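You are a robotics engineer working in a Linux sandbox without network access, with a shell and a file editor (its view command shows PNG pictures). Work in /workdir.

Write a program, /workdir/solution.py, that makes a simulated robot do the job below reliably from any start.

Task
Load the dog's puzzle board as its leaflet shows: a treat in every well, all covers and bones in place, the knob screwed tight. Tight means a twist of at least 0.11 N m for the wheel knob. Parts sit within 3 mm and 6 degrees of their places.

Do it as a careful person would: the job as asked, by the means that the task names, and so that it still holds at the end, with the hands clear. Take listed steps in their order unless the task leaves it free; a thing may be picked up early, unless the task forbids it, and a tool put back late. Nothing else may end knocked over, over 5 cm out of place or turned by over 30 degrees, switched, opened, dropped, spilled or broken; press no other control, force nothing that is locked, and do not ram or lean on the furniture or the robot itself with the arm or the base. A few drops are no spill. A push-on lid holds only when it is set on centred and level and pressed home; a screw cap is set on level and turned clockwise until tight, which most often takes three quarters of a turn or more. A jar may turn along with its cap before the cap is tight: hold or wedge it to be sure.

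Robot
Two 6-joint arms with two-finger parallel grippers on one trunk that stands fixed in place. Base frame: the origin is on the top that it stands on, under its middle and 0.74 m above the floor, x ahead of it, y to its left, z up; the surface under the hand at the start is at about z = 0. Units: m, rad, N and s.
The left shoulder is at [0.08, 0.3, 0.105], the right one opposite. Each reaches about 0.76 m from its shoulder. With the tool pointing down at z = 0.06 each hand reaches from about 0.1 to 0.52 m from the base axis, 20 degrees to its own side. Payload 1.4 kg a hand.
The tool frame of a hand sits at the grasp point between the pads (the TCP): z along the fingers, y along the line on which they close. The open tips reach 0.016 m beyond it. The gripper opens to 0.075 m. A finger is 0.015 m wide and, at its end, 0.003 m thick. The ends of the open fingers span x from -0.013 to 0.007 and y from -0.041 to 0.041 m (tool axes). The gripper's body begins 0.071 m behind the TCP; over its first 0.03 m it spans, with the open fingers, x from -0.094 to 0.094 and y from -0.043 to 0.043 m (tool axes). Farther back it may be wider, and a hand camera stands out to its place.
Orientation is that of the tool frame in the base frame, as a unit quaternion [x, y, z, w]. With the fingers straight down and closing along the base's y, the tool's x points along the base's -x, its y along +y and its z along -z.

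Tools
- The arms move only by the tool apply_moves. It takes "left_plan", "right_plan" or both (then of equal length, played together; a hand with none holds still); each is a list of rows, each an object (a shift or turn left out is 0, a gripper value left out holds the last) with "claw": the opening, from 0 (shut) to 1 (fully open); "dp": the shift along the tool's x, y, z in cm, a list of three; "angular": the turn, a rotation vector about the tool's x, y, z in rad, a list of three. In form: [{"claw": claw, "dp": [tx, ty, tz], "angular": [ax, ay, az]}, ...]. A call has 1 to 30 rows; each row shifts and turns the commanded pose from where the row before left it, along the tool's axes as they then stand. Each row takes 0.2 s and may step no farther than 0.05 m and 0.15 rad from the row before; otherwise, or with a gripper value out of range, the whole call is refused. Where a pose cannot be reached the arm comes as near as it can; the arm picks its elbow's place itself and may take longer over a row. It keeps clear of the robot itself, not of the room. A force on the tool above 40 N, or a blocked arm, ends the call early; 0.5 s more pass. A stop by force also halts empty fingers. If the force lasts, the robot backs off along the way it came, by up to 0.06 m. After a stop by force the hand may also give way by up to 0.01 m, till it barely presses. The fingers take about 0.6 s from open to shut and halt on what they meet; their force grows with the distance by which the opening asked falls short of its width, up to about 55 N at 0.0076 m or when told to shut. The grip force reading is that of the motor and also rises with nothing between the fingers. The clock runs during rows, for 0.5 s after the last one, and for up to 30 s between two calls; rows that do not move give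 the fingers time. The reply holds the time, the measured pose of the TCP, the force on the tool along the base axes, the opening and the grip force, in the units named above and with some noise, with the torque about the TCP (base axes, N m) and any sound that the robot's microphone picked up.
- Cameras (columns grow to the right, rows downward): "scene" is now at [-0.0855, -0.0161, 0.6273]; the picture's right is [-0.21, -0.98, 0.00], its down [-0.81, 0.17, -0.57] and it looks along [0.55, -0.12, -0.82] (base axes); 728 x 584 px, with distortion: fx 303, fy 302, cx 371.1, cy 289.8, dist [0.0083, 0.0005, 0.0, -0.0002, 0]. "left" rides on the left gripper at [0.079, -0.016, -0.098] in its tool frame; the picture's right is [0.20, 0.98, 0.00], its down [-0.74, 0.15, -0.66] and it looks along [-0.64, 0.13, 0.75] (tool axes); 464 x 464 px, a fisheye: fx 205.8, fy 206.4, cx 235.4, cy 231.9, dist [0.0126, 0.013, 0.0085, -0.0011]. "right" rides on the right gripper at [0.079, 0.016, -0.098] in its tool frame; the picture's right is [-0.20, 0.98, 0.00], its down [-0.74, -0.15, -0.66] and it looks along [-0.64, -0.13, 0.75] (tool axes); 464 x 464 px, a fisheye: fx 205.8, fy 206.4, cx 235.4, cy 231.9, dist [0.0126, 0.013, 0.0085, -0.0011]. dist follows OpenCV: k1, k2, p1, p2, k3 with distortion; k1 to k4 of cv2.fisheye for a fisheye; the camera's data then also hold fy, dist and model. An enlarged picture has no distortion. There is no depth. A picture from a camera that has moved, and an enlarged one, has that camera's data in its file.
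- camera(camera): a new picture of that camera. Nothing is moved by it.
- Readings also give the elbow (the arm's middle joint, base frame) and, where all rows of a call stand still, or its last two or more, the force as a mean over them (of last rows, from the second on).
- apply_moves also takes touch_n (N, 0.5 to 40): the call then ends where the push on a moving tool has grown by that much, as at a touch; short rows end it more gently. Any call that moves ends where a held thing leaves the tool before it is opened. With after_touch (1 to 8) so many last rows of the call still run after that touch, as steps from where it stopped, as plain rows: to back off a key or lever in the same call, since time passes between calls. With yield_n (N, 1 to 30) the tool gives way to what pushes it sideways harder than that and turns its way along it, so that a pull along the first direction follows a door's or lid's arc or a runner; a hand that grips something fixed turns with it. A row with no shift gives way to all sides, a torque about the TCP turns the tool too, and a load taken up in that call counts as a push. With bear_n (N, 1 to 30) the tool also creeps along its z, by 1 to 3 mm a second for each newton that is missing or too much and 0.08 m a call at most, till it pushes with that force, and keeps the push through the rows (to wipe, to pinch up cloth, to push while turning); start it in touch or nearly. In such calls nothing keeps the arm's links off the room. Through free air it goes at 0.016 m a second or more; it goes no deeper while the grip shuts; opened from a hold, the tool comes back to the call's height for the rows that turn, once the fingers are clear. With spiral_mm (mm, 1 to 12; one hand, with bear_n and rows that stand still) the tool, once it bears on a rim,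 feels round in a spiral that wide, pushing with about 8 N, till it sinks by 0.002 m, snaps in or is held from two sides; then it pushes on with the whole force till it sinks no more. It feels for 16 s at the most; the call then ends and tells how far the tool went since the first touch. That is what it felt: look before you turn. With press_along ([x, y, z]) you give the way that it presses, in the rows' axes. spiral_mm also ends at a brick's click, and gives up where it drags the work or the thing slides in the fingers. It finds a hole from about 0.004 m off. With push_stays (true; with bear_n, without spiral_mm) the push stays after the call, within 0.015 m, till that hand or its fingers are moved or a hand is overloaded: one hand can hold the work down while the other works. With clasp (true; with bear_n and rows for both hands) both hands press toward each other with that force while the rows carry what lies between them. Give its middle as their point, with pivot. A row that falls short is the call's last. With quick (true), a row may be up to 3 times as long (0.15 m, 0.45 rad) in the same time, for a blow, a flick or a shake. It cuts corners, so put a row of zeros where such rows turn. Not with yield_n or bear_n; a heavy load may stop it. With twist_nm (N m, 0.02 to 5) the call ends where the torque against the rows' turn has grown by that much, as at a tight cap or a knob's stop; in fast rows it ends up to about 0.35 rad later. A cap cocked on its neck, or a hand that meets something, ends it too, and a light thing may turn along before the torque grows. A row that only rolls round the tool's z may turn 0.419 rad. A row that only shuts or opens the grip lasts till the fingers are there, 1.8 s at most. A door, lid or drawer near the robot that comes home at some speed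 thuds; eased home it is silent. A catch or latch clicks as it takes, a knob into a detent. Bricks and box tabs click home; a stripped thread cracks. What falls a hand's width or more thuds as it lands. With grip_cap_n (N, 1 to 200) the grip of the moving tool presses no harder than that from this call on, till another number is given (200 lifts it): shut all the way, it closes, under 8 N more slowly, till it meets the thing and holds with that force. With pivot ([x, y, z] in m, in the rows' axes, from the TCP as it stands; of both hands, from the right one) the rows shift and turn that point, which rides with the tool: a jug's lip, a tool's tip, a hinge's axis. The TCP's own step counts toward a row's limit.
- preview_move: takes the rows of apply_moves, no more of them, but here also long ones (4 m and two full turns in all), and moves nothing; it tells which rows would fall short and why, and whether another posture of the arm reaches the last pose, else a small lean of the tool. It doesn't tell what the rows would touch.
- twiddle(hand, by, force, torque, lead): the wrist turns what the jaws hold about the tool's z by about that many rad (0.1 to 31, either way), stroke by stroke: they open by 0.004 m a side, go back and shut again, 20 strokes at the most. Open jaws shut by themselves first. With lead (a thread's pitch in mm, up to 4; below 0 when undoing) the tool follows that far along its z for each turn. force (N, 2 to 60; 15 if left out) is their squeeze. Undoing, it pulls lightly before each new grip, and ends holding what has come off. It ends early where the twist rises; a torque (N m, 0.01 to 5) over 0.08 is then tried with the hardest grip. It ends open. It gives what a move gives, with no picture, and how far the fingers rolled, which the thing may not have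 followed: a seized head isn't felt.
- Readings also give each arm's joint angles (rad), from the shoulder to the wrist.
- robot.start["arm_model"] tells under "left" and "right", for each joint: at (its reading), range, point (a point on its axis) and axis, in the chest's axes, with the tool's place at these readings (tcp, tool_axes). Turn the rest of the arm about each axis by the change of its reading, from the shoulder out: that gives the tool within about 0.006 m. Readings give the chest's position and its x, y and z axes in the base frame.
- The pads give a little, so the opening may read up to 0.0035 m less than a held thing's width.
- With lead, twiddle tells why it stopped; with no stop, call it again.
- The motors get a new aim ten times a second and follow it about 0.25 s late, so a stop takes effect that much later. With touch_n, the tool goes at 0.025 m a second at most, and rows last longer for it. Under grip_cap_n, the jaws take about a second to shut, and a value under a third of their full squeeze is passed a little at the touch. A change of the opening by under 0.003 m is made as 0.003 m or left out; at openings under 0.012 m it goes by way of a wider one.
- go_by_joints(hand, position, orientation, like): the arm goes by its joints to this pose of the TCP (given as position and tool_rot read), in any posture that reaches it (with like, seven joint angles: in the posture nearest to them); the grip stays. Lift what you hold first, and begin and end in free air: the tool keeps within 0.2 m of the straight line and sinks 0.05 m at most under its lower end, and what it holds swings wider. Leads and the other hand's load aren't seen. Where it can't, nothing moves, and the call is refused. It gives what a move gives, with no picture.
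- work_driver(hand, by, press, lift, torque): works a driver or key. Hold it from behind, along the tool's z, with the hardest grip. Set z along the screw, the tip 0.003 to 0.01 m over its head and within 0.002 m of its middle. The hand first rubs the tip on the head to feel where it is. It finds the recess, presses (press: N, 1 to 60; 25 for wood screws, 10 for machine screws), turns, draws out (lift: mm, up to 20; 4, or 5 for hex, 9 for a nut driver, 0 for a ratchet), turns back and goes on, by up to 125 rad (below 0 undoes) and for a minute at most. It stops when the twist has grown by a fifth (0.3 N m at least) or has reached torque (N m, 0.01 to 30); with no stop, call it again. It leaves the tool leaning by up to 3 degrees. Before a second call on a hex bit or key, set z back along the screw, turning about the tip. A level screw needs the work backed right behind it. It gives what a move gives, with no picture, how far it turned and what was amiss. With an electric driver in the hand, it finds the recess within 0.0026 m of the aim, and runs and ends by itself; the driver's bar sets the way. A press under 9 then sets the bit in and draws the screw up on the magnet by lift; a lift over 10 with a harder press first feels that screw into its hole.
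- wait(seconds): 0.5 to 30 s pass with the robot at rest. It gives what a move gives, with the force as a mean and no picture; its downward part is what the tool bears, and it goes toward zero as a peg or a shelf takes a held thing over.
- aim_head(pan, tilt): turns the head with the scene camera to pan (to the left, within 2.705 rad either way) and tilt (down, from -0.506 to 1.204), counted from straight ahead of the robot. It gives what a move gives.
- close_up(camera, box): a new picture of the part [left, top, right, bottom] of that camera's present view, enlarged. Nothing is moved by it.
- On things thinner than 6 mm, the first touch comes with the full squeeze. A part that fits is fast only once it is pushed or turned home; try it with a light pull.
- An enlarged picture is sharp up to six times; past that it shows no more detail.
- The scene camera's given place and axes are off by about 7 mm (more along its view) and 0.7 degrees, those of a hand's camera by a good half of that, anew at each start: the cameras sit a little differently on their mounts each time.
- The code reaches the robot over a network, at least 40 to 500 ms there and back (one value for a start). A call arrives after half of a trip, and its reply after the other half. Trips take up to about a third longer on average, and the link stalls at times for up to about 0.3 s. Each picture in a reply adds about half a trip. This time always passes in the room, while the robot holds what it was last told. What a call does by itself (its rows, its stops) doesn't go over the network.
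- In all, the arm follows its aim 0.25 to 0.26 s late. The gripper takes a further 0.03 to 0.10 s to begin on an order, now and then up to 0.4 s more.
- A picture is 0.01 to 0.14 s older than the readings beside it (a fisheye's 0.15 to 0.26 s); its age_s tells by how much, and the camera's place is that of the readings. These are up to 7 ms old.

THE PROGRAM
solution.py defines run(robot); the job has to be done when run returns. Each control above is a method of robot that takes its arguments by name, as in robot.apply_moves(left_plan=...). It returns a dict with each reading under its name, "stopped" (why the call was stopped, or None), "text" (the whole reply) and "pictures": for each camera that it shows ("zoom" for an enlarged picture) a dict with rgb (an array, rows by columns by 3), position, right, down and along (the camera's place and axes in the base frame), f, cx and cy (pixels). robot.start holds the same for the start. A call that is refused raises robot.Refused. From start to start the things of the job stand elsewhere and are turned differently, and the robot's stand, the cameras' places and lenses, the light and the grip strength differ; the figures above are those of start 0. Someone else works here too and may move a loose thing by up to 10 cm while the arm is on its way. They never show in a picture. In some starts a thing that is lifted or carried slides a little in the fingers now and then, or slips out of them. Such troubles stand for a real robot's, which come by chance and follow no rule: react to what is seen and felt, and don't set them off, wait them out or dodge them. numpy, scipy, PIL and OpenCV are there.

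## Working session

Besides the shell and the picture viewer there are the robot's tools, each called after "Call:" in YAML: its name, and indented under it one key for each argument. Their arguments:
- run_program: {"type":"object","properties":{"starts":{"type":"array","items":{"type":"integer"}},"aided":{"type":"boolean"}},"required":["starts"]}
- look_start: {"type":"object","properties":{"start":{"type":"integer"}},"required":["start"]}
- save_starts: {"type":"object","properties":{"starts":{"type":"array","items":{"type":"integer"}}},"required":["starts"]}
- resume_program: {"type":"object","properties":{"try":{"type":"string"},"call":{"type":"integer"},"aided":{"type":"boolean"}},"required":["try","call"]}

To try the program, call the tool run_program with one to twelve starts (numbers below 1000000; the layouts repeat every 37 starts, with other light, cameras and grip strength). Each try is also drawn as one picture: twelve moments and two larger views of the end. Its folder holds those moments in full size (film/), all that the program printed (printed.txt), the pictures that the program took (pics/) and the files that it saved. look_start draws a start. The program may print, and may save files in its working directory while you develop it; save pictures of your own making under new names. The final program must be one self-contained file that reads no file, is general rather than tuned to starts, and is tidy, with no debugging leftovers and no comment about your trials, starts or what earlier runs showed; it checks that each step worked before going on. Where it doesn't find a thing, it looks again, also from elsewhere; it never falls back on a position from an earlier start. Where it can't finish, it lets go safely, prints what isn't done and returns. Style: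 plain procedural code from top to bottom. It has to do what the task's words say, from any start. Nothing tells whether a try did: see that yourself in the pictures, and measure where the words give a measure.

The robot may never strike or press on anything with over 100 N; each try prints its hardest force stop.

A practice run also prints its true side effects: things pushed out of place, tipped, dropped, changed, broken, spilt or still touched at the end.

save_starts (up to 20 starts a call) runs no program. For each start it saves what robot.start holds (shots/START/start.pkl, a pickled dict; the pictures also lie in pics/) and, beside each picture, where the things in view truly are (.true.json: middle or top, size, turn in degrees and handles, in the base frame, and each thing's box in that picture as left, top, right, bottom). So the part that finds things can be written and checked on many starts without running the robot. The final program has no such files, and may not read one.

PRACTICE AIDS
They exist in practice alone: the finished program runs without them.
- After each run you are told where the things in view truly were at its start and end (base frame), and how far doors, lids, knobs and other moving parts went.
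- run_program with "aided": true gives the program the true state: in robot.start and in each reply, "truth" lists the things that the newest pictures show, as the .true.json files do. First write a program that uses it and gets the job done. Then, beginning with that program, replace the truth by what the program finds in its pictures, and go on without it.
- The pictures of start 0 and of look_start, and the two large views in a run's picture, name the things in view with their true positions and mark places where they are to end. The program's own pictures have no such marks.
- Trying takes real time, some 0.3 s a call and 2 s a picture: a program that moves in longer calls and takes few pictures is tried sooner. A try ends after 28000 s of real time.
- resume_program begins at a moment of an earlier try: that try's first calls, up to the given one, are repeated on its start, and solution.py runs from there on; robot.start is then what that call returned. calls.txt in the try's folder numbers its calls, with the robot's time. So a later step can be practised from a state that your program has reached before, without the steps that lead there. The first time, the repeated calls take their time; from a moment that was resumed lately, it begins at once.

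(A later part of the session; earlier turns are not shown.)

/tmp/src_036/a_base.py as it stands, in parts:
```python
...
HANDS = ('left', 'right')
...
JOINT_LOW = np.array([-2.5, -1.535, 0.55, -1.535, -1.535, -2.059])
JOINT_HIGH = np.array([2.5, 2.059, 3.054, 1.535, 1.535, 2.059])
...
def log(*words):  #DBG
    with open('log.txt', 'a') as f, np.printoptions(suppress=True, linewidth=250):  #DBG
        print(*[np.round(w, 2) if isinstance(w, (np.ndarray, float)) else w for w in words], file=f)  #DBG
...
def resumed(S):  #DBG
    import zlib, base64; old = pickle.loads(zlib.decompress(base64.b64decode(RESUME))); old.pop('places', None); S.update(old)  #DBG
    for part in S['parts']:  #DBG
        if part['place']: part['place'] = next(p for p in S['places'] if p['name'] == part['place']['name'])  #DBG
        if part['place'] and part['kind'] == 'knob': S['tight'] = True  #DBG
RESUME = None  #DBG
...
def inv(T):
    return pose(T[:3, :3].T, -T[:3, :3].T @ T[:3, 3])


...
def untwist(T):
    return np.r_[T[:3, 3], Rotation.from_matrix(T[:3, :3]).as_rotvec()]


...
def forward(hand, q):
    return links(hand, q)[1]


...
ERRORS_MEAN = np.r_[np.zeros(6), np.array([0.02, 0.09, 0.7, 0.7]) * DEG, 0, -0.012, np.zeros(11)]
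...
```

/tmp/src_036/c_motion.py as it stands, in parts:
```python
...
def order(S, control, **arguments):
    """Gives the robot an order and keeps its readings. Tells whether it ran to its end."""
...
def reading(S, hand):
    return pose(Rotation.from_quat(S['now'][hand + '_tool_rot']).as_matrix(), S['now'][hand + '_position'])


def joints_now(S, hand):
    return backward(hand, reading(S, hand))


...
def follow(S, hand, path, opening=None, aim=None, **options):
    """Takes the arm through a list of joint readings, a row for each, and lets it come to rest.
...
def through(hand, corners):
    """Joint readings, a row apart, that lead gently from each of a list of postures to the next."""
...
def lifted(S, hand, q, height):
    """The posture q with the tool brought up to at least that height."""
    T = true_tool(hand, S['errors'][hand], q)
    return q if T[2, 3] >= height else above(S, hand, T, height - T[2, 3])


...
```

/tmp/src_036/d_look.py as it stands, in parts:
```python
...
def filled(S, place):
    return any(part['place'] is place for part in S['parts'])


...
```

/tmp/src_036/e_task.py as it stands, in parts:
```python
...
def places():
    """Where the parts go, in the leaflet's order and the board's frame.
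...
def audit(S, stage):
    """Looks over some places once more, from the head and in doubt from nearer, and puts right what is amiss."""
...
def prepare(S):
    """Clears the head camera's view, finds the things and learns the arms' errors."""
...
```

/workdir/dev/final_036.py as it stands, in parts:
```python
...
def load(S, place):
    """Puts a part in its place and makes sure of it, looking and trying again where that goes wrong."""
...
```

```bash
cd /workdir && cat src/d_look.py
```

```text
# ---------------------------------------------------------------- looking

def photograph(S, camera, points=None):
    """A camera's picture or, with points, an enlarged one that just holds them."""
    robot = S['robot']
    eye, fingers = S.get('head'), []
    if camera in HANDS:
        tool = tool_now(S, camera)
        eye = tool @ mount(camera, S['errors'][camera])
        leeway = box((-3, 3), (-3, 3), (-3, 3))[:, None] * MM
        fingers = [apply(tool, (finger(side, S['now'][camera + '_grip_width']) + leeway).reshape(-1, 3))
                   for side in (-1, 1)]
    if points is None:
        raw = robot.camera(camera=camera)['pictures'][camera]
    else:
        lens = S['lenses'][camera]
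        size = np.array(lens['rgb'].shape[1::-1])
        uv = project(lens, apply(inv(eye), points))
        half = np.clip((np.ptp(uv, axis=0) / size).max(), 0.14, 0.7) * size / 2
        middle = np.clip((uv.max(0) + uv.min(0)) / 2, half, size - half)
        raw = robot.close_up(camera=camera, box=[int(v) for v in (*(middle - half), *(middle + half))])['pictures']['zoom']
    pic = develop(raw, S['gains'][camera], eye, fingers)
    if fingers: pic.update(hand=camera, opening=S['now'][camera + '_grip_width'], tool=tool)  #DBG
    S['pics'] = S.get('pics', 0) + 1; pic['n'] = S['pics']  #DBG
    if S['board'] is not None:
        pic['board_pose'] = S['board']
        pic['uncovered'] = 1 - shadow(pic, fingers + [apply(part['pose'], solid) for part in S['parts']
                                                      for solid in SOLIDS[part['kind']]])
    return pic


def slab(T, half, low, high):
    return apply(T, box((-half[0], half[0]), (-half[1], half[1]), (low, high)))


def move_board(S, T):
    """Notes where the board now lies, and with it all that is in place on it."""
    S['board'] = upright(T[:2, 3], BOARD_TOP, yaw_of(T))
    for part in S['parts']:
        if part['place']:
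            part['pose'] = S['board'] @ part['place']['rest']


def best_alignment(pic, guesses, spread, reaches):
    """Of some guesses at the board's pose in the camera, the one that fits best once refined, and how well."""
    best = (None, 0.0)
    for guess in guesses:
        T, fitting, wanted = align([pic], board_edges, guess, guess, spread, np.eye(4), reaches)
        if fitting / max(wanted, 150) > best[1]:
            best = (T, fitting / max(wanted, 150))
    return best


def board_from_head(S):
    """The board's pose in the head camera's frame, or None."""
    pic = photograph(S, 'scene')
    spots = [spot_slab(pic, 2 * colour(pic, 'board') - colour(pic, 'wood'), BOARD_HALF, BOARD_TOP)]
    for spot in spots + ([S['board']] if S['board'] is not None else []):
        zoom = photograph(S, 'scene', slab(spot, BOARD_HALF + 0.025, -BOARD_TOP, POST_TOP))
        zoom.pop('uncovered', None)
        rough = [inv(zoom['pose']) @ turned(spot, turn + askew) for turn in (0, np.pi) for askew in (-3 * DEG, 0, 3 * DEG)]
        guesses = [guess for T in rough for guess in board_guesses(zoom, T, 1.5 * DEG, 0.25 * DEG)[:1]]
        T, fit = best_alignment(zoom, guesses, np.array([0.02, 0.02, 0.015, DEG, DEG, 5 * DEG]), (10, 6, 4, 3, 2, 2))
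        log('  board from head', fit); keep(S, 'headboard', zoom, board=T)  #DBG
        if fit > 0.5:
            return T
    return None


def board_from_hand(S, pics, near):
    """The board's pose as a hand's pictures show it, truest at the pose near in its frame; or None."""
    eye = pics[0]['pose']
    prior = inv(eye) @ S['board']
    spread = np.array([0.01, 0.01, 1.5 * MM, 0.3 * DEG, 0.3 * DEG, 3 * DEG])
    T, fitting, wanted = align(pics[:1], board_edges, prior, prior, spread, near, (7, 4, 2.5, 2))
    if fitting < max(0.7 * wanted, 40):
        other, fit = best_alignment(pics[0], board_guesses(pics[0], prior, 7 * DEG, DEG), 2 * spread, (10, 6, 4, 2.5))
        log('      board search', fitting, wanted, fit)  #DBG
        if fit > 1.15 * fitting / max(wanted, 150):
            T = other
    T, fitting, wanted = align(pics, board_edges, T, prior, spread, near, (3, 2, 2))
    log('      board', fitting, wanted, untwist(inv(prior @ near) @ T @ near) / np.repeat([MM, DEG], 3))  #DBG
    keep(S, 'handboard', pics[0], board=T)  #DBG
    if fitting < max(0.55 * wanted, 30):
        return None
    move_board(S, eye @ T)
    return eye @ T


def new_part(kind, T):
    return dict(kind=kind, pose=T, place=None, grip=None)


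def identify(S, camera, sort, xy, z):
    """The part of a sort that a camera sees near xy at height z, upright, fallen over or askew; or None.

    To count as fallen it has to fit clearly better, unless it is known to lie so."""
    known = [part['kind'] for part in loose_ones(S, sort)
             if distance(xy, part['pose'][:2, 3]) < 2 * PARTS[sort]['radius']]
    zoom = photograph(S, camera, np.vstack([envelope(kind, upright(xy, z), 12 * MM) for kind in [sort] + known]))
    poses, fits = {}, {}

    def merit(kind):
        return fits[kind] - 0.12 * (kind in FALLS and kind not in known)

    for kind in PARTS:
        if sort_of(kind) == sort and (sort == 'knob' or all(merit(other) < FULL_FIT for other in fits)):
            T, fit = fit_standing(zoom, kind, xy, z)
            poses[kind], fits[kind] = upright(T[:2, 3], T[2, 3], yaw_of(T)), fit
            log('    spot', kind, camera, xy / MM, z / MM, 'fit', fit, versus(S, kind, T)); keep(S, 'spot', zoom, kind=kind, T=T, fit=fit, xy=xy, z=z) if kind == sort or fit > 0.45 else None  #DBG
    if sort == 'knob':
        del fits['knob' if hollow(zoom, poses['knob on its head']) else 'knob on its head']
    best = max(fits, key=merit)
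    uneven = z > TRAY_FLOOR or sort != 'treat' and ground(S, xy[None], PARTS[sort]['radius'])[0] > 0
    if uneven and fits[best] < FULL_FIT:
        kind, T, fit = fit_tumbled(zoom, sort, xy, z)
        log('    tumbled', kind, camera, fit, lean_of(T) / DEG, versus(S, kind, T)); keep(S, 'spot', zoom, kind=kind, T=T, fit=fit, xy=xy, z=z) if fit > 0.6 else None  #DBG
        if fit > max(fits[best] + 0.15, CLOSE_FIT):
            return new_part(kind, T)
    return new_part(best, poses[best]) if merit(best) > GOOD_FIT else None


def loose_parts(S, camera, pic, sort, near, count, reach=None):
    """Up to count loose parts of a sort that a picture shows, within reach of the place near."""
    radius = PARTS[sort]['radius']
    xs, ys = (MAP_X, MAP_Y) if reach is None else [(at - reach - radius, at + reach + radius) for at in near]
    spots = []
    for level in (0.0, BOARD_TOP):
        for score, xy in spot_parts(pic, sort, level, xs, ys):
            on_board = (abs(local(S['board'], xy)) < BOARD_HALF).all()
            z = ground(S, xy[None], 0.5 * radius)[0]
            z = z if on_board or z <= TRAY_RIM else 0.0
            taken = any(part['place'] and part['kind'] == sort and distance(xy, part['pose'][:2, 3]) < 1.3 * radius
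                        for part in S['parts'])
            if on_board == (level > 0) and not taken:
                on_tray = sort == 'treat' and (z > 0 or on_board)
                spots.append((score + 0.5 * on_tray - distance(xy, near) * (0.4 if reach is None else 6), xy, z))
    found = []
    for _, xy, z in sorted(spots, key=lambda spot: -spot[0])[:count + 4]:
        if len(found) < count and all(distance(xy, other['pose'][:2, 3]) > radius for other in found):
            part = identify(S, camera, sort, xy, z)
            if part and not any(is_same(part, other) for other in found):
                found.append(part)
    return found


def is_same(part, other):
    """Whether two sightings are of one and the same part."""
    sort = sort_of(part['kind'])
    return sort_of(other['kind']) == sort and apart(part['pose'], other['pose']) < 1.4 * PARTS[sort]['radius']


def forget(S, part):
    """Strikes a part that isn't where it was from the list."""
    S['parts'] = [other for other in S['parts'] if other is not part]


def loose_ones(S, sort):
    return [part for part in S['parts'] if sort_of(part['kind']) == sort and not part['place']]


def missing(S, sort):
    """How many parts of a sort are not accounted for."""
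    return max(PARTS[sort]['count'] - sum(sort_of(part['kind']) == sort for part in S['parts']), 0)


def map_clutter(S, pic):
    """Maps how deep each spot of the table lies inside anything that is no thing of the job."""
    known = [slab(S['board'], BOARD_HALF + 5 * MM, -BOARD_TOP, 0), slab(S['tray'], TRAY_HALF + 10 * MM, 0, TRAY_RIM)]
    known += [envelope(part['kind'], part['pose'], 5 * MM) for part in S['parts']]
    bare, places = from_above(pic, np.maximum(colour(pic, 'table'), shadow(pic, known)), 0.0, MAP_CELL)
    strange = cv2.morphologyEx(np.uint8(bare < 0.5), cv2.MORPH_CLOSE, np.ones((3, 3)))
    strange = cv2.morphologyEx(strange, cv2.MORPH_OPEN, np.ones((3, 3))) > 0
    sideways = places[0, :, 1]
    open_top = sideways[(~strange)[(places[:, 0, 0] > 0.2) & (places[:, 0, 0] < 0.55)].mean(0) > 0.25]
    S['walls'] = (min(open_top.min(), -0.385), max(open_top.max(), 0.385))
    regions = ndimage.label(~strange)[0]
    strange |= np.bincount(regions.ravel())[regions] * MAP_CELL ** 2 < 0.03
    strange &= (places[..., 0] > 0.17) | (abs(places[..., 1]) > 0.38)
    S['clutter'] = (ndimage.distance_transform_edt(strange) - ndimage.distance_transform_edt(~strange)) * MAP_CELL
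    log('  walls', S['walls']); keep(S, 'map', pic, clutter=S['clutter'], known=known)  #DBG


def survey(S, trusted=None):
    """Looks over the table with the head camera; the part trusted has just been seen from nearer."""
    if S['out']:
        park(S, S['out'])
    T = board_from_head(S)
    if T is None and S['board'] is None:
        raise Unfinished('the board was not found')
    if T is not None:
        move_board(S, S['head'] @ T)
    pic = photograph(S, 'scene')
    S['tray'] = raised(spot_slab(pic, colour(pic, 'bone'), TRAY_HALF, TRAY_RIM), -TRAY_RIM)
    log('  survey board', versus(S, 'board', S['board']), 'tray', S['tray'][:2, 3] / MM, yaw_of(S['tray']) / DEG)  #DBG
    S['parts'] = [part for part in S['parts'] if part['place'] or part is S['held'] or part is trusted]
    for sort in SORTS:
        count = missing(S, sort)
        again = [part for part in loose_ones(S, sort) if part is trusted]
        if count:
            found = loose_parts(S, 'scene', pic, sort, S['board'][:2, 3], count + len(again))
            S['parts'] += [part for part in found if not any(is_same(part, other) for other in again)][:count]
    map_clutter(S, pic)
    log('  survey found', {kind: sum(p['kind'] == kind for p in S['parts']) for kind in PARTS if kind in SORTS or any(p['kind'] == kind for p in S['parts'])})  #DBG


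def viewpoints(S, hand, points, count):
    """Safe and widely different postures in which the hand's camera has a good view of some points, the best first."""
    dice = S['dice']
    tools = np.array([pose(rz(yaw) @ ry(np.pi - 25 * DEG * tilt) @ rx(15 * DEG * side),
                           [*(points.mean(0)[:2] + 0.3 * np.array([x, y])), 0.145 + 0.02 * z])
                      for yaw, (x, y, z, tilt, side) in zip(dice.uniform(-np.pi, np.pi, 4000),
                                                            dice.uniform(-1, 1, (4000, 5)))])
    tools = tools[joint_room(backward(hand, tools)) > 0.12]
    tools = tools[strain(S, hand, raised(tools, -0.04), FULL_OPENING, 0.04) < 1.2]
    seen = spread_out(np.linalg.inv(tools @ mount(hand, ERRORS_MEAN)), points)
    away = np.linalg.norm(seen, axis=2)
    clear = (seen[..., 2] > 0.6 * away) & (seen[..., 1] < 0.1 * away)
    view = (clear * ramp(away, 0.45, 0.25)).mean(1)
    postures = backward(hand, tools[np.argsort(-view)[:max(len(view) // 3, count)]])
    chosen = list(postures[:1])
    while 0 < len(chosen) < min(count, len(postures)):
        gaps = np.linalg.norm((postures[:, None] - np.array(chosen)) * [1.5, 1, 1, 1.5, 3, 0.7], axis=2).min(1)
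        chosen.append(postures[gaps.argmax()])
    log('  viewpoints', hand, len(view), np.sort(view)[-1:])  #DBG
    return chosen


def view_from(S, hand, posture):
    """Takes an arm to a posture and gives its camera's picture."""
    travel(S, hand, np.clip(posture - S['errors'][hand][:6], JOINT_LOW, JOINT_HIGH), FULL_OPENING)
    return photograph(S, hand)


def search(S, sort):
    """Looks for the missing parts of a sort with the hands all over the table, first behind the arms' feet."""
    for x, y, _ in box((0.14, 0.3, 0.46), (0.36, -0.36, 0, 0.18, -0.18, 0.54, -0.54), [0]):
        hand = 'left' if y > 0 else 'right'
        for posture in viewpoints(S, hand, ring(0.07, 0, (x, y)), 1) if missing(S, sort) else []:
            known = loose_ones(S, sort)
            found = loose_parts(S, hand, view_from(S, hand, posture), sort, (x, y), len(known) + 1, 0.13)
            log('   search', sort, hand, x, y, [part['pose'][:3, 3] / MM for part in found])  #DBG
            S['parts'] += [part for part in found if not any(is_same(part, other) for other in known)][:missing(S, sort)]


# ---------------------------------------------------------------- looking at a place

def same_way(kind, T, like):
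    """The pose T of a part, turned by whole periods so as to lie nearest to the pose like."""
    return turned(T, wrap(yaw_of(T) - yaw_of(like), PARTS[kind]['period']) + yaw_of(like) - yaw_of(T))


def near(S, part, place):
    """Whether a part lies on a place of its kind, or on the way into it."""
    return (part['kind'] == place['kind'] and part['pose'][2, 3] > TRAY_RIM
            and min(apart(part['pose'], S['board'] @ T) for T in place['way']) < PARTS[part['kind']]['radius'])


def filled(S, place):
    return any(part['place'] is place for part in S['parts'])


def sits(kind, T, rest):
    """Whether a part at the pose T lies as it does at the pose rest."""
    off = untwist(inv(rest) @ same_way(kind, T, rest))
    if kind == 'treat':
        return np.hypot(*off[:2]) < WELL_RADIUS - PARTS[kind]['radius'] + 1.5 * MM and off[2] < 4 * MM
    return np.hypot(*off[:2]) < 2.2 * MM and abs(off[2]) < 2.2 * MM and np.linalg.norm(off[3:]) < 4 * DEG


def lying(S, camera, place):
    """The pose, in the board's frame, of the part that a camera sees on a place or on the way into it; or None."""
    kind, rest = place['kind'], place['rest']
    zoom = photograph(S, camera, np.vstack([envelope(kind, S['board'] @ T, 10 * MM) for T in place['way']]))
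    board = S['board'] if camera == 'scene' else board_from_hand(S, [photograph(S, camera), zoom], rest)
    if board is None:
        return None
    zoom['board_pose'] = board
    spread = np.array([5 * MM, 5 * MM, 0.3 * MM, 0.3 * DEG, 0.3 * DEG, 10 * DEG if PARTS[kind]['period'] else 0.01 * DEG])
    T, fit = fit_part(zoom, kind, [board @ rest], spread, slack=4 * MM)
    neighbours = [apply(board @ part['place']['rest'], solid) for part in S['parts'] for solid in SOLIDS[part['kind']]
                  if part['place'] and part['place'] is not place and part['kind'] != 'treat']
    if kind in ('cup', 'slider') and covers(zoom, kind, board @ rest, neighbours):
        along = (inv(board @ rest) @ T)[1, 3] if kind == 'slider' and fit > CLOSE_FIT else 0.0
        log('     covers', fit, untwist(inv(board @ rest) @ T) / np.repeat([MM, DEG], 3))  #DBG
        T, fit = board @ rest @ shift(0, min(along, 0.0), 0), 1.0
    short_of = place['way'][::4] + [raised(place['release'], h) for h in np.linspace(0, place['lift'], 4)]
    T, fit = fit_askew(zoom, kind, [board @ guess for guess in short_of], T, fit)
    log('     check', camera, place['name'], fit, untwist(inv(board @ rest) @ T) / np.repeat([MM, DEG], 3), versus(S, kind, T)); keep(S, 'check', zoom, kind=kind, T=T, fit=fit, prior=board @ rest)  #DBG
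    return inv(board) @ T if fit > GOOD_FIT else None


def inspect(S, camera, place):
    """Looks at a place and lists the part that lies there, as in place if it sits right. Gives that part, or None."""
    kind = place['kind']
    T = lying(S, camera, place)
    S['parts'] = [part for part in S['parts'] if not near(S, part, place)]
    if T is None:
        return None
    part = new_part(kind, S['board'] @ T)
    S['parts'].append(part)
    if sits(kind, T, place['rest']) and (kind != 'knob' or S['tight']):
        part['place'] = place
    if not part['place']: log('   NOT SEATED', place['name'])  #DBG
    return part


def look_at(S, place):
    """Takes either hand over a place, turned a new way each time, and inspects it from there."""
    tools = (S['board'] @ raised(place['rest'], LOOK + RECESS) @ GRIPS[place['kind']]).reshape(-1, 4, 4)
    costs = np.array([strain(S, hand, tools, FULL_OPENING, 0) for hand in HANDS])
    costs += np.pi - np.arccos(tools[:, 2, 2]) + S['dice'].uniform(0, 0.5, costs.shape)
    side, k = np.unravel_index(costs.argmin(), costs.shape)
    if np.isfinite(costs[side, k]) and travel(S, HANDS[side], above(S, HANDS[side], tools[k], 0), FULL_OPENING):
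        inspect(S, HANDS[side], place)


# ---------------------------------------------------------------- learning the arms' errors

def fit_errors(S, hands, views):
    """Finds the errors of these arms, and the board's place, that best explain the views."""
    board = S['board']
    size = len(ERRORS_MEAN)

    def unpack(x):
        errors = {hand: ERRORS_MEAN + ERRORS_SPREAD * x[3 + k * size:3 + (k + 1) * size] for k, hand in enumerate(hands)}
        return errors, board @ upright(0.01 * x[:2], 0, DEG * x[2])

    def misfits(x):
        errors, placed = unpack(x)
        gaps = np.array([untwist(inv(placed @ eye) @ true_tool(hand, errors[hand], q, load) @ mount(hand, errors[hand]))
                         for hand, q, load, eye in views]) / np.repeat([0.5 * MM, 0.12 * DEG], 3)
        return gaps / (1 + (gaps ** 2).mean(1, keepdims=True) / 9) ** 0.25

    start = np.concatenate([np.zeros(3)] + [(S['errors'][hand] - ERRORS_MEAN) / ERRORS_SPREAD for hand in hands])
    x = least_squares(lambda x: np.r_[x, misfits(x).ravel()], start, method='lm', ftol=1e-3).x
    errors, placed = unpack(x)
    S['errors'].update(errors)
    move_board(S, placed)
    return np.sqrt((misfits(x) ** 2).mean(1))  #DBG


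def board_views(S, hand):
    """Looks at the board from many postures, learning on the way. Stops early if it is missed twice running."""
    views, missed = [], 0
    for posture in viewpoints(S, hand, apply(S['board'], BOARD_POINTS[::5]), 14):
        pic = view_from(S, hand, posture)
        guesses = board_guesses(pic, inv(pic['pose']) @ S['board'], (10 if len(views) < 3 else 5) * DEG, DEG)
        T, fit = best_alignment(pic, guesses, np.repeat([0.03, 5 * DEG], 3), (14, 10, 7, 5, 3, 2, 2))
        log('   view', hand, posture, 'fit', fit, T is not None and untwist(inv(S['board'] @ inv(T)) @ pic['pose']) / np.repeat([MM, DEG], 3)); keep(S, 'calib', pic, board=T)  #DBG
        missed = 0 if fit > 0.6 else missed + 1
        if not missed:
            q = joints_now(S, hand)
            views.append((hand, q, loads(hand, q), inv(T)))
            fit_errors(S, [hand], views)
        if len(views) == 10 or missed == 2:
            break
    park(S, hand)
    return views


def calibrate(S):
    """Learns each arm's errors from views of the board, and the head camera's from the board's place."""
    views = {}
    seen = board_from_head(S)
    for _ in range(7):
        hand = next(hand for hand in HANDS if hand not in views)
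        S['errors'][hand] = ERRORS_MEAN.copy()
        views[hand] = board_views(S, hand)
        before, seen = seen, board_from_head(S)
        corners = [slab(T, BOARD_HALF, 0, 0)[:, :2] for T in (before, seen) if T is not None]
        if len(corners) < 2 or abs(corners[0] - corners[1]).max() > 3 * MM:
            views = {}
            survey(S)
        elif len(views[hand]) < 6:
            del views[hand]
            move_board(S, S['head'] @ seen)
        elif len(views) == len(HANDS):
            fit_errors(S, HANDS, views['left'] + views['right'])
            log('  calibrated', versus(S, 'board', S['board'])); [log('   ', h, S['errors'][h][:6] / DEG, S['errors'][h][17:20] / MM) for h in HANDS]  #DBG
            S['head'] = S['board'] @ inv(seen)
            return
    raise Unfinished('the hand cameras could not measure the board')
```

```bash
cd /workdir && cat build.sh resume.sh && cat > solution.py <<'EOF'
import numpy as np
def run(robot):
    print(robot.start['text'])
    r = robot.apply_moves(left_plan=[{'dp':[0,0,0]},{'dp':[0,0,0]}])
    print(r['stopped']); print(r['text'])
    r = robot.apply_moves(left_plan=[{'dp':[0,0,-0.5]},{'dp':[0,0,-0.5]},{'dp':[0,0,0]}])
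    print(r['stopped']); print(r['text'])
    r = robot.preview_move(left_plan=[{'dp':[0,0,-3]}])
    print(r['text'])
    r = robot.apply_moves(left_plan=[{'dp':[0,0,-3]},{'dp':[0,0,0]},{'dp':[0,0,0]}])
    print(r['stopped']); print(r['text'])
EOF
ls runs/036_start33 runs/036_start33/film
```

```text
#!/bin/bash
# build.sh [final] [extra file]
cd /workdir
if [ "$1" = final ]; then cat src/[a-z]_*.py | grep -v '#DBG$' > solution.py; else cat src/[a-z]_*.py $1 > solution.py; fi
python -m pyflakes solution.py 2>/dev/null; python -c "import ast;ast.parse(open('solution.py').read())"; wc -l solution.py
#!/bin/bash
# resume.sh run call [extra file]
cd /workdir; ./build.sh $3
python - "$1" "$2" <<'PY'
import sys,base64
b=base64.b64encode(open(f'runs/{sys.argv[1]}/states/{sys.argv[2]}','rb').read()).decode()
s=open('solution.py').read().replace('RESUME = None  #DBG',f'RESUME = "{b}"  #DBG'); open('solution.py','w').write(s); print(len(b))
PY
runs/036_start33:
calls.txt
film
film.png
pics
printed.txt
solution.py

runs/036_start33/film:
00_0s.png
01_18s.png
02_55s.png
03_98s.png
04_148s.png
05_193s.png
06_239s.png
07_334s.png
08_421s.png
09_524s.png
10_561s.png
11_644s.png
```

Call:
resume_program:
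  try: "036_start33"
  call: 360

```text
start 33: the program ran to its end; ended at 517 s after 4 calls; force stops 1, the hardest at 51 N; side effects: dp wheel is still touched; picture: runs/037_start33/film.png
truly, at the start (base frame, m): puzzle board middle [0.385, 0.073, 0.033], turned -89.0 degrees; dog treat middle [0.292, 0.34, 0.01], turned -74.0 degrees; dog treat middle [0.33, 0.38, 0.01], turned -51.0 degrees; dog treat middle [0.315, 0.432, 0.01], turned -28.0 degrees; dog treat middle [0.261, 0.445, 0.01], turned -5.0 degrees; dog treat middle [0.223, 0.405, 0.01], turned 18.0 degrees; dog treat middle [0.239, 0.353, 0.01], turned 41.0 degrees; dog treat middle [0.277, 0.392, 0.01], turned 64.0 degrees; puzzle wheel middle [0.549, -0.327, 0.011], turned 3.0 degrees; hiding cup middle [0.547, 0.272, 0.021], turned 78.0 degrees; hiding cup middle [0.319, -0.214, 0.021], turned -106.0 degrees; puzzle slider middle [0.29, -0.327, 0.014], turned 97.0 degrees; locking bone middle [0.177, -0.198, 0.011], turned 101.0 degrees; puzzle slider middle [0.204, -0.077, 0.014], turned -129.0 degrees; locking bone middle [0.172, -0.296, 0.011], turned 59.0 degrees; wheel knob middle [0.524, -0.067, 0.011], turned -1.0 degrees
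truly, at the end (base frame, m): puzzle board middle [0.385, 0.073, 0.033], turned -89.0 degrees; dog treat middle [0.364, 0.132, 0.025], turned -73.0 degrees; dog treat middle [0.42, 0.164, 0.025], turned -41.0 degrees; dog treat middle [0.412, -0.05, 0.018], turned -100.0 degrees; dog treat middle [0.411, 0.006, 0.018], turned -66.0 degrees; dog treat middle [0.341, 0.063, 0.018], turned 17.0 degrees; dog treat middle [0.363, 0.197, 0.025], turned 41.0 degrees; dog treat middle [0.427, 0.065, 0.018], turned 134.0 degrees; puzzle wheel middle [0.404, 0.187, 0.082], turned -95.0 degrees; hiding cup middle [0.547, 0.272, 0.021], turned 78.0 degrees; hiding cup middle [0.319, -0.214, 0.021], turned -106.0 degrees; puzzle slider middle [0.29, -0.327, 0.014], turned 97.0 degrees; locking bone middle [0.177, -0.198, 0.011], turned 101.0 degrees; puzzle slider middle [0.204, -0.077, 0.014], turned -129.0 degrees; locking bone middle [0.172, -0.296, 0.011], turned 59.0 degrees; wheel knob middle [0.524, -0.067, 0.011], turned -1.0 degrees
left joints allow a turn about the tool's z of: [0.0, 0.0]
chest position: [-0.0001, 0.0001, 0.105]
chest axes: [[1.0, 0.0, 0.0], [0.0, 1.0, 0.0], [0.0, 0.0, 1.0]]
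head pan, tilt: [0.0, 1.0]
stops so far: 1, the hardest at 51 N
None
time_s: 516.1
left_position: [0.4048, 0.1894, 0.095]
left_tool_rot: [0.662, 0.682, 0.235, -0.204]
left_contact_force: [-3.1, 2.4, 0.1]
left_moment: [-0.03, 0.08, -0.08]
left_grip_width: 0.0272
left_gripper_force: 26.5
left_joint angles: [0.621, 0.73, 0.0, 1.199, 1.587, 2.094, -0.819]
left_elbow: [0.2189, 0.186, 0.3019]
left hand out of reach, approached as far as the arm can: row 1 (row 1: joint 4 at its end (1 is at the shoulder); short by 0.005 m and 0.0 rad)
right_position: [0.2741, -0.3017, 0.4737]
right_tool_rot: [0.001, 0.751, 0.003, 0.66]
right_contact_force: [-0.3, -0.3, 0.5]
right_moment: [0.02, 0.02, 0.0]
right_grip_width: 0.0358
right_gripper_force: 0.1
right_joint angles: [-0.042, -0.606, 0.0, 1.304, 1.002, 1.527, 0.0]
right_elbow: [-0.0699, -0.2941, 0.3221]
left joints allow a turn about the tool's z of: [0.0, 0.0]
chest position: [-0.0001, 0.0001, 0.105]
chest axes: [[1.0, 0.0, 0.0], [0.0, 1.0, 0.0], [0.0, 0.0, 1.0]]
head pan, tilt: [0.0, 1.0]
stops so far: 1, the hardest at 51 N
left hand would fall short: row 1 (row 1: joint 4 at its end (1 is at the shoulder); short by 0.031 m and 0.0 rad; no clear posture reaches the last pose from here; it does with the tool turned by [0.017, -0.209, -0.14] rad about the base axes)
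None
time_s: 517.2
left_position: [0.4047, 0.1893, 0.095]
left_tool_rot: [0.662, 0.682, 0.235, -0.204]
left_contact_force: [-2.0, 2.6, 0.7]
left_moment: [0.0, 0.08, -0.08]
left_grip_width: 0.0272
left_gripper_force: 27.1
left_joint angles: [0.621, 0.73, 0.0, 1.199, 1.587, 2.093, -0.819]
left_elbow: [0.2189, 0.186, 0.3019]
left hand out of reach, approached as far as the arm can: row 1 (row 1: joint 4 at its end (1 is at the shoulder); short by 0.031 m and 0.0 rad)
right_position: [0.2741, -0.3017, 0.4737]
right_tool_rot: [0.001, 0.751, 0.003, 0.66]
right_contact_force: [0.5, -0.9, 0.7]
right_moment: [0.04, 0.03, -0.03]
right_grip_width: 0.0358
right_gripper_force: 0.0
right_joint angles: [-0.042, -0.606, 0.0, 1.304, 1.002, 1.527, 0.0]
right_elbow: [-0.0699, -0.2941, 0.3221]
left joints allow a turn about the tool's z of: [0.0, 0.0]
chest position: [-0.0001, 0.0001, 0.105]
chest axes: [[1.0, 0.0, 0.0], [0.0, 1.0, 0.0], [0.0, 0.0, 1.0]]
head pan, tilt: [0.0, 1.0]
stops so far: 1, the hardest at 51 N
```

```bash
cd /workdir && cp dev/final_036.py solution.py && cat runs/037_start33/printed.txt | head -30; cat dev/replay_check.py | head -40; python - <<'EOF'
import pickle
s=pickle.load(open('shots/0/start.pkl','rb'))
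for j in s['arm_model']['left']['joints'] if 'joints' in s['arm_model']['left'] else s['arm_model']['left']: print(j)
print([k for k in s])
EOF
```

```text
time_s: 514.1
left_position: [0.4049, 0.1896, 0.095]
left_tool_rot: [0.662, 0.681, 0.236, -0.204]
left_contact_force: [-2.8, 2.7, 0.5]
left_moment: [0.03, 0.09, -0.09]
left_grip_width: 0.0272
left_gripper_force: 27.0
left_joint angles: [0.621, 0.73, 0.0, 1.199, 1.587, 2.096, -0.819]
left_elbow: [0.2189, 0.186, 0.3019]
left hand out of reach, approached as far as the arm can: row 1 (row 1: joint 4 at its end (1 is at the shoulder); short by 0.013 m and 0.07 rad)
right_position: [0.2741, -0.3017, 0.4737]
right_tool_rot: [0.001, 0.751, 0.003, 0.66]
right_contact_force: [-0.3, -0.4, 1.5]
right_moment: [0.02, 0.0, 0.01]
right_grip_width: 0.0358
right_gripper_force: 0.2
right_joint angles: [-0.042, -0.606, 0.0, 1.304, 1.002, 1.527, 0.0]
right_elbow: [-0.0699, -0.2941, 0.3221]
left joints allow a turn about the tool's z of: [0.0, 0.0]
chest position: [-0.0001, 0.0001, 0.105]
chest axes: [[1.0, 0.0, 0.0], [0.0, 1.0, 0.0], [0.0, 0.0, 1.0]]
head pan, tilt: [0.0, 1.0]
stops so far: 1, the hardest at 51 N
None
time_s: 515.2
left_position: [0.4048, 0.1895, 0.095]
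left_tool_rot: [0.662, 0.681, 0.236, -0.204]
left_contact_force: [-3.3, 1.8, -0.8]
left_mean force: [-2.26, 2.6, 0.39]
left_moment: [0.02, 0.08, -0.09]
import sys,glob,os,json,cv2,numpy as np
sys.path.insert(0,'/workdir/dev')
import final_033 as F
from final_033 import *
def raw_of(f):
    d=json.load(open(f[:-4]+'.json')); d['rgb']=cv2.imread(f)[...,::-1]; return d
def run_case(run,t0,board,name,covered):
    r=f'/workdir/runs/{run}'
    calls=[float(l.split()[1]) for l in open(r+'/calls.txt') if l.split()[3] in ('camera','close_up')]
    files=sorted((f for f in glob.glob(r+'/pics/*.png') if not os.path.basename(f).startswith('000')),key=lambda f:int(os.path.basename(f).split('_')[0]))
    k=min((j for j in range(len(files)) if files[j].endswith(('left.png','right.png'))),key=lambda j:abs(calls[j]-t0))
    hand=files[k].split('_')[-1][:-4]
    z=k-1 if files[k-1].endswith('zoom.png') and calls[k]-calls[k-1]<1.5 else k+1
    gains=cast_gains(raw_of(f'{r}/pics/000_{hand}.png'))
    wide,zoom=raw_of(files[k]),raw_of(files[z])
    B=upright(board[:2],BOARD_TOP,board[2]*DEG); eye=given_pose(wide)
    P=places(); place=next(p for p in P if p['name']==name)
    parts=[dict(kind=p['kind'],place=p,pose=B@p['rest']) for p in P[:covered]]
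    def dev(raw,eye):
        tool=eye@inv(mount(hand,ERRORS_MEAN)); leeway = box((-3, 3), (-3, 3), (-3, 3))[:, None] * MM
        fingers=[apply(tool,(finger(s,PARTS[place['kind']]['width']+6*MM)+leeway).reshape(-1,3)) for s in (-1,1)]
        pic=develop(raw,gains,eye,fingers); pic['board_pose']=B
        pic['uncovered']=1-shadow(pic,fingers+[apply(p['pose'],s) for p in parts for s in SOLIDS[p['kind']]]); return pic
    for _ in range(2):
        pic=dev(wide,eye)
        T,fit=best_alignment(pic,board_guesses(pic,inv(eye)@B,10*DEG,DEG),np.repeat([0.03,5*DEG],3),(14,10,7,5,3,2,2))
        eye=B@inv(T)
    pics=[dev(wide,eye),dev(zoom,eye)]
    spread = np.array([0.01, 0.01, 1.5 * MM, 0.3 * DEG, 0.3 * DEG, 3 * DEG]); prior=inv(eye)@B
    T,fitting,wanted=align(pics,board_edges,prior,prior,spread,place['rest'],(3,2,2))
    b=eye@T; pics[1]['board_pose']=b
    sp=np.array([5*MM,5*MM,.3*MM,.3*DEG,.3*DEG,10*DEG])
    Tp,f=fit_part(pics[1],place['kind'],[b@place['rest']],sp,slack=4*MM)
    print(run,t0,hand,'gains',gains.round(2),'wide',round(fit,2),'board',fitting,wanted,'part',round(f,2),(untwist(inv(b@place['rest'])@Tp)/np.repeat([MM,DEG],3)).round(1))
run_case('033_start29',1026,(0.349,0.045,-91),'bone 2',14)
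run_case('033_start29',1043,(0.349,0.045,-91),'bone 2',14)
run_case('033_start29',1045,(0.349,0.045,-91),'bone 2',14)
run_case('033_start24',1046,(0.309,0.093,-88),'bone 1',13)
run_case('033_start24',464,(0.309,0.093,-88),'wheel',7)
run_case('033_start23',1099,(0.385,0.148,-94),'bone 2',14)
at
range
point
axis
slides
tcp
tool_axes
['stopped', 'text', 'time_s', 'left_position', 'left_tool_rot', 'left_contact_force', 'left_moment', 'left_grip_width', 'left_gripper_force', 'left_joint angles', 'left_elbow', 'right_position', 'right_tool_rot', 'right_contact_force', 'right_moment', 'right_grip_width', 'right_gripper_force', 'right_joint angles', 'right_elbow', 'chest position', 'chest axes', 'head pan, tilt', 'pictures', 'arm_model']
```

```bash
cd /workdir && python - <<'EOF'
import pickle
s=pickle.load(open('shots/0/start.pkl','rb'))
print(s['arm_model']['left']['range'], s['arm_model']['left']['at'])
EOF
cat > dev/exp11.py <<'EOF'


def run(robot):
    S = dict(robot=robot, now=robot.start, errors={hand: ERRORS_MEAN.copy() for hand in HANDS}, tight=False, pics=0)
    hand = 'left'
    def say(tag):
        print(tag, S['now']['stopped'], joints_now(S, hand).round(3), S['now']['left_joint angles'], [l for l in S['now']['text'].split('\n') if 'reach' in l or 'topp' in l], [k for k in S['now'] if 'reach' in k or 'short' in k])
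    say('start')
    q = joints_now(S, hand)
    for margin in (0.0, 0.02, 0.05):
        g = np.clip(q, JOINT_LOW + margin, JOINT_HIGH - margin)
        step = untwist(inv(reading(S, hand)) @ forward(hand, g))
        r = robot.preview_move(left_plan=[{'dp': (100 * step[:3]).tolist(), 'angular': step[3:].tolist()}])
        print(margin, step.round(4), r['text'][-300:])
    follow(S, hand, [np.clip(q, JOINT_LOW, JOINT_HIGH)])
    say('after clip')
    q = joints_now(S, hand)
    follow(S, hand, [np.clip(q, JOINT_LOW + 0.02, JOINT_HIGH - 0.02)])
    say('after clip 0.02')
    q = joints_now(S, hand)
    follow(S, hand, through(hand, [q, lifted(S, hand, q, 0.14)]))
    say('after lift')
EOF
./build.sh dev/exp11.py
```

```text
[[-2.58309, 3.01942], [-1.53589, 2.05949], [0.0, 0.0], [0.03491, 3.05433], [-1.53589, 1.53589], [0.03491, 3.10669], [-2.05949, 2.05949]] [0.00611, 0.44698, 0.0, 1.31895, 1.39277, 1.56626, 0.00646]
2313 solution.py
```

Call:
resume_program:
  try: "036_start33"
  call: 360

```text
start 33: the program ran to its end; ended at 518 s after 6 calls; force stops 0; side effects: dp wheel is still touched; picture: runs/038_start33/film.png
truly, at the start (base frame, m): puzzle board middle [0.385, 0.073, 0.033], turned -89.0 degrees; dog treat middle [0.292, 0.34, 0.01], turned -74.0 degrees; dog treat middle [0.33, 0.38, 0.01], turned -51.0 degrees; dog treat middle [0.315, 0.432, 0.01], turned -28.0 degrees; dog treat middle [0.261, 0.445, 0.01], turned -5.0 degrees; dog treat middle [0.223, 0.405, 0.01], turned 18.0 degrees; dog treat middle [0.239, 0.353, 0.01], turned 41.0 degrees; dog treat middle [0.277, 0.392, 0.01], turned 64.0 degrees; puzzle wheel middle [0.549, -0.327, 0.011], turned 3.0 degrees; hiding cup middle [0.547, 0.272, 0.021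], turned 78.0 degrees; hiding cup middle [0.319, -0.214, 0.021], turned -106.0 degrees; puzzle slider middle [0.29, -0.327, 0.014], turned 97.0 degrees; locking bone middle [0.177, -0.198, 0.011], turned 101.0 degrees; puzzle slider middle [0.204, -0.077, 0.014], turned -129.0 degrees; locking bone middle [0.172, -0.296, 0.011], turned 59.0 degrees; wheel knob middle [0.524, -0.067, 0.011], turned -1.0 degrees
truly, at the end (base frame, m): puzzle board middle [0.385, 0.073, 0.033], turned -89.0 degrees; dog treat middle [0.364, 0.132, 0.025], turned -73.0 degrees; dog treat middle [0.412, -0.05, 0.018], turned -100.0 degrees; dog treat middle [0.411, 0.006, 0.018], turned -66.0 degrees; dog treat middle [0.341, 0.063, 0.018], turned 17.0 degrees; dog treat middle [0.363, 0.197, 0.025], turned 41.0 degrees; dog treat middle [0.427, 0.065, 0.018], turned 134.0 degrees; puzzle wheel middle [0.404, 0.187, 0.082], turned -95.0 degrees; hiding cup middle [0.547, 0.272, 0.021], turned 78.0 degrees; hiding cup middle [0.319, -0.214, 0.021], turned -106.0 degrees; puzzle slider middle [0.29, -0.327, 0.014], turned 97.0 degrees; locking bone middle [0.177, -0.198, 0.011], turned 101.0 degrees; puzzle slider middle [0.204, -0.077, 0.014], turned -129.0 degrees; locking bone middle [0.172, -0.296, 0.011], turned 59.0 degrees; wheel knob middle [0.524, -0.067, 0.011], turned -1.0 degrees; treat tray middle [0.277, 0.392, 0.005], turned -74.0 degrees
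start None [-0.622  0.73   1.2    1.586 -0.525  0.819] [0.621, 0.73, 0.0, 1.199, 1.587, 2.096, -0.819] ['left hand out of reach, approached as far as the arm can: row 1 (row 1: joint 4 at its end (1 is at the shoulder); short by 0.013 m and 0.07 rad)'] ['left hand out of reach, approached as far as the arm can']
0.0 [-0.0075  0.0071  0.0011 -0.0323 -0.0302 -0.0257] left hand would fall short: row 1 (row 1: joint 4 at its end (1 is at the shoulder); short by 0.01 m and 0.052 rad; no clear posture reaches the last pose from here; it does with the tool turned by [0.209, -0.14, -0.087] rad about the base axes)
0.02 [-0.0104  0.01    0.0014 -0.045  -0.0421 -0.0357] left hand would fall short: row 1 (row 1: joint 4 at its end (1 is at the shoulder); short by 0.014 m and 0.07 rad; no clear posture reaches the last pose from here; it does with the tool turned by [0.209, -0.14, -0.07] rad about the base axes)
0.05 [-0.0148  0.0143  0.0017 -0.0639 -0.0598 -0.0507] left hand would fall short: row 1 (row 1: joint 4 at its end (1 is at the shoulder); short by 0.02 m and 0.105 rad; another posture of the arm reaches the last pose)
after clip None [-0.622  0.73   1.2    1.587 -0.525  0.818] [0.621, 0.73, 0.0, 1.199, 1.587, 2.094, -0.819] ['left hand out of reach, approached as far as the arm can: row 1 (row 1: joint 4 at its end (1 is at the shoulder); short by 0.01 m and 0.052 rad)'] ['left hand out of reach, approached as far as the arm can']
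after clip 0.02 None [-0.622  0.731  1.198  1.588 -0.523  0.818] [0.621, 0.73, 0.0, 1.199, 1.587, 2.094, -0.819] ['left hand out of reach, approached as far as the arm can: row 1 (row 1: joint 4 at its end (1 is at the shoulder); short by 0.015 m and 0.07 rad)'] ['left hand out of reach, approached as far as the arm can']
after lift None [-0.622  0.731  1.198  1.588 -0.523  0.818] [0.621, 0.73, 0.0, 1.199, 1.587, 2.093, -0.819] ['left hand out of reach, approached as far as the arm can: row 1 (row 1: joint 4 at its end (1 is at the shoulder); short by 0.014 m and 0.087 rad)'] ['left hand out of reach, approached as far as the arm can']
```

```bash
cd /workdir && cat > dev/exp11.py <<'EOF'


def run(robot):
    S = dict(robot=robot, now=robot.start, errors={hand: ERRORS_MEAN.copy() for hand in HANDS}, tight=False, pics=0)
    hand = 'left'
    def say(tag):
        print(tag, S['now']['time_s'], S['now']['stopped'], joints_now(S, hand).round(3), S['now']['left_position'], S['now']['left_grip_width'], [k for k in S['now'] if 'reach' in k or 'short' in k])
    say('start')
    for margin in (0.0, 0.03, 0.08):
        q = joints_now(S, hand)
        g = np.clip(q, JOINT_LOW + margin, JOINT_HIGH - margin)
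        T = forward(hand, g)
        print(margin, T[:3, 3])
        try:
            order(S, 'go_by_joints', hand=hand, position=T[:3, 3].tolist(), orientation=Rotation.from_matrix(T[:3, :3]).as_quat().tolist(), like=list(S['now'][hand + '_joint angles']))
            say('gbj')
            print(S['now']['text'])
            break
        except robot.Refused as e:
            print('refused', e)
    q = joints_now(S, hand)
    follow(S, hand, through(hand, [q, lifted(S, hand, q, 0.14)]))
    say('after lift')
EOF
./build.sh dev/exp11.py
```

```text
2314 solution.py
```

Call:
resume_program:
  try: "036_start33"
  call: 360

```text
start 33: the program ran to its end; ended at 517 s after 2 calls; force stops 0; side effects: dp wheel is still touched; picture: runs/039_start33/film.png
truly, at the start (base frame, m): puzzle board middle [0.385, 0.073, 0.033], turned -89.0 degrees; dog treat middle [0.292, 0.34, 0.01], turned -74.0 degrees; dog treat middle [0.33, 0.38, 0.01], turned -51.0 degrees; dog treat middle [0.315, 0.432, 0.01], turned -28.0 degrees; dog treat middle [0.261, 0.445, 0.01], turned -5.0 degrees; dog treat middle [0.223, 0.405, 0.01], turned 18.0 degrees; dog treat middle [0.239, 0.353, 0.01], turned 41.0 degrees; dog treat middle [0.277, 0.392, 0.01], turned 64.0 degrees; puzzle wheel middle [0.549, -0.327, 0.011], turned 3.0 degrees; hiding cup middle [0.547, 0.272, 0.021], turned 78.0 degrees; hiding cup middle [0.319, -0.214, 0.021], turned -106.0 degrees; puzzle slider middle [0.29, -0.327, 0.014], turned 97.0 degrees; locking bone middle [0.177, -0.198, 0.011], turned 101.0 degrees; puzzle slider middle [0.204, -0.077, 0.014], turned -129.0 degrees; locking bone middle [0.172, -0.296, 0.011], turned 59.0 degrees; wheel knob middle [0.524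, -0.067, 0.011], turned -1.0 degrees
truly, at the end (base frame, m): puzzle board middle [0.385, 0.073, 0.033], turned -89.0 degrees; dog treat middle [0.364, 0.132, 0.025], turned -73.0 degrees; dog treat middle [0.42, 0.164, 0.025], turned -41.0 degrees; dog treat middle [0.412, -0.05, 0.018], turned -100.0 degrees; dog treat middle [0.411, 0.006, 0.018], turned -66.0 degrees; dog treat middle [0.341, 0.063, 0.018], turned 17.0 degrees; dog treat middle [0.363, 0.197, 0.025], turned 41.0 degrees; dog treat middle [0.427, 0.065, 0.018], turned 134.0 degrees; puzzle wheel middle [0.413, 0.179, 0.12], turned -95.0 degrees; hiding cup middle [0.547, 0.272, 0.021], turned 78.0 degrees; hiding cup middle [0.319, -0.214, 0.021], turned -106.0 degrees; puzzle slider middle [0.29, -0.327, 0.014], turned 97.0 degrees; locking bone middle [0.177, -0.198, 0.011], turned 101.0 degrees; puzzle slider middle [0.204, -0.077, 0.014], turned -129.0 degrees; locking bone middle [0.172, -0.296, 0.011], turned 59.0 degrees; wheel knob middle [0.524, -0.067, 0.011], turned -1.0 degrees
start 514.1 None [-0.622  0.73   1.2    1.586 -0.525  0.819] [0.4049, 0.1896, 0.095] 0.0272 ['left hand out of reach, approached as far as the arm can']
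0.0 [0.41235831 0.1842549  0.09002366]
gbj 515.1 None [-0.62   0.725  1.195  1.566 -0.527  0.818] [0.4091, 0.1875, 0.0954] 0.0272 []
time_s: 515.1
left_position: [0.4091, 0.1875, 0.0954]
left_tool_rot: [0.66, 0.686, 0.239, -0.19]
left_contact_force: [1.6, -1.7, 2.4]
left_moment: [-0.08, 0.15, 0.02]
left_grip_width: 0.0272
left_gripper_force: 27.0
left_joint angles: [0.62, 0.723, 0.0, 1.197, 1.562, 2.1, -0.82]
left_elbow: [0.2181, 0.1869, 0.3029]
right_position: [0.2741, -0.3017, 0.4737]
right_tool_rot: [0.001, 0.751, 0.003, 0.66]
right_contact_force: [0.1, 0.4, 1.1]
right_moment: [0.04, 0.0, -0.01]
right_grip_width: 0.0358
right_gripper_force: 0.1
right_joint angles: [-0.042, -0.606, 0.0, 1.304, 1.002, 1.527, 0.0]
right_elbow: [-0.0702, -0.295, 0.322]
chest position: [-0.0001, 0.0001, 0.105]
chest axes: [[1.0, 0.0, 0.0], [0.0, 1.0, 0.0], [0.0, 0.0, 1.0]]
head pan, tilt: [0.0, 1.0]
stops so far: 1, the hardest at 51 N
after lift 516.6 None [-0.638  0.551  1.291  1.44  -0.568  0.781] [0.4115, 0.1833, 0.1309] 0.0272 []
```

```bash
cd /workdir && cat > dev/exp12.py <<'EOF'


def run(robot):
    S = dict(robot=robot, now=robot.start, errors={hand: ERRORS_MEAN.copy() for hand in HANDS}, places=places(),
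             shunned={hand: [] for hand in HANDS}, board=None, parts=[], held=None, out=None, tight=False,
             dice=np.random.default_rng(0))
    if RESUME: resumed(S)
    try:
        prepare(S)
        for place in S['places'][:7]:
            if RESUME and filled(S, place): continue
            load(S, place)
        if not RESUME: audit(S, S['places'][:7])
        load(S, S['places'][7])
    except (Unfinished, robot.Refused) as reason:
        print(reason)
    log('END', S['now']['time_s'], time.process_time())
EOF
./build.sh dev/exp12.py
```

```text
2308 solution.py
```

Call:
run_program:
  starts: [33]
  aided: true

```text
start 33: the program ran to its end; ended at 478 s after 331 calls; force stops 0; side effects: none; picture: runs/040_start33/film.png
truly, at the start (base frame, m): puzzle board middle [0.385, 0.073, 0.033], turned -89.0 degrees; dog treat middle [0.292, 0.34, 0.01], turned -74.0 degrees; dog treat middle [0.33, 0.38, 0.01], turned -51.0 degrees; dog treat middle [0.315, 0.432, 0.01], turned -28.0 degrees; dog treat middle [0.261, 0.445, 0.01], turned -5.0 degrees; dog treat middle [0.223, 0.405, 0.01], turned 18.0 degrees; dog treat middle [0.239, 0.353, 0.01], turned 41.0 degrees; dog treat middle [0.277, 0.392, 0.01], turned 64.0 degrees; puzzle wheel middle [0.549, -0.327, 0.011], turned 3.0 degrees; hiding cup middle [0.547, 0.272, 0.021], turned 78.0 degrees; hiding cup middle [0.319, -0.214, 0.021], turned -106.0 degrees; puzzle slider middle [0.29, -0.327, 0.014], turned 97.0 degrees; locking bone middle [0.177, -0.198, 0.011], turned 101.0 degrees; puzzle slider middle [0.204, -0.077, 0.014], turned -129.0 degrees; locking bone middle [0.172, -0.296, 0.011], turned 59.0 degrees; wheel knob middle [0.524, -0.067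, 0.011], turned -1.0 degrees
truly, at the end (base frame, m): puzzle board middle [0.385, 0.073, 0.033], turned -89.0 degrees; dog treat middle [0.411, -0.05, 0.018], turned -100.0 degrees; dog treat middle [0.413, 0.006, 0.018], turned -66.0 degrees; dog treat middle [0.341, 0.063, 0.018], turned 16.0 degrees; dog treat middle [0.426, 0.063, 0.018], turned 134.0 degrees; puzzle wheel middle [0.384, 0.166, 0.044], turned -90.0 degrees; hiding cup middle [0.547, 0.272, 0.021], turned 78.0 degrees; hiding cup middle [0.319, -0.214, 0.021], turned -106.0 degrees; puzzle slider middle [0.29, -0.327, 0.014], turned 97.0 degrees; locking bone middle [0.177, -0.198, 0.011], turned 101.0 degrees; puzzle slider middle [0.204, -0.077, 0.014], turned -129.0 degrees; locking bone middle [0.172, -0.296, 0.011], turned 59.0 degrees; wheel knob middle [0.524, -0.067, 0.011], turned -1.0 degrees; treat tray middle [0.277, 0.392, 0.005], turned -74.0 degrees; puzzle leaflet middle [0.684, 0.06, 0.133], turned -90.0 degrees
```

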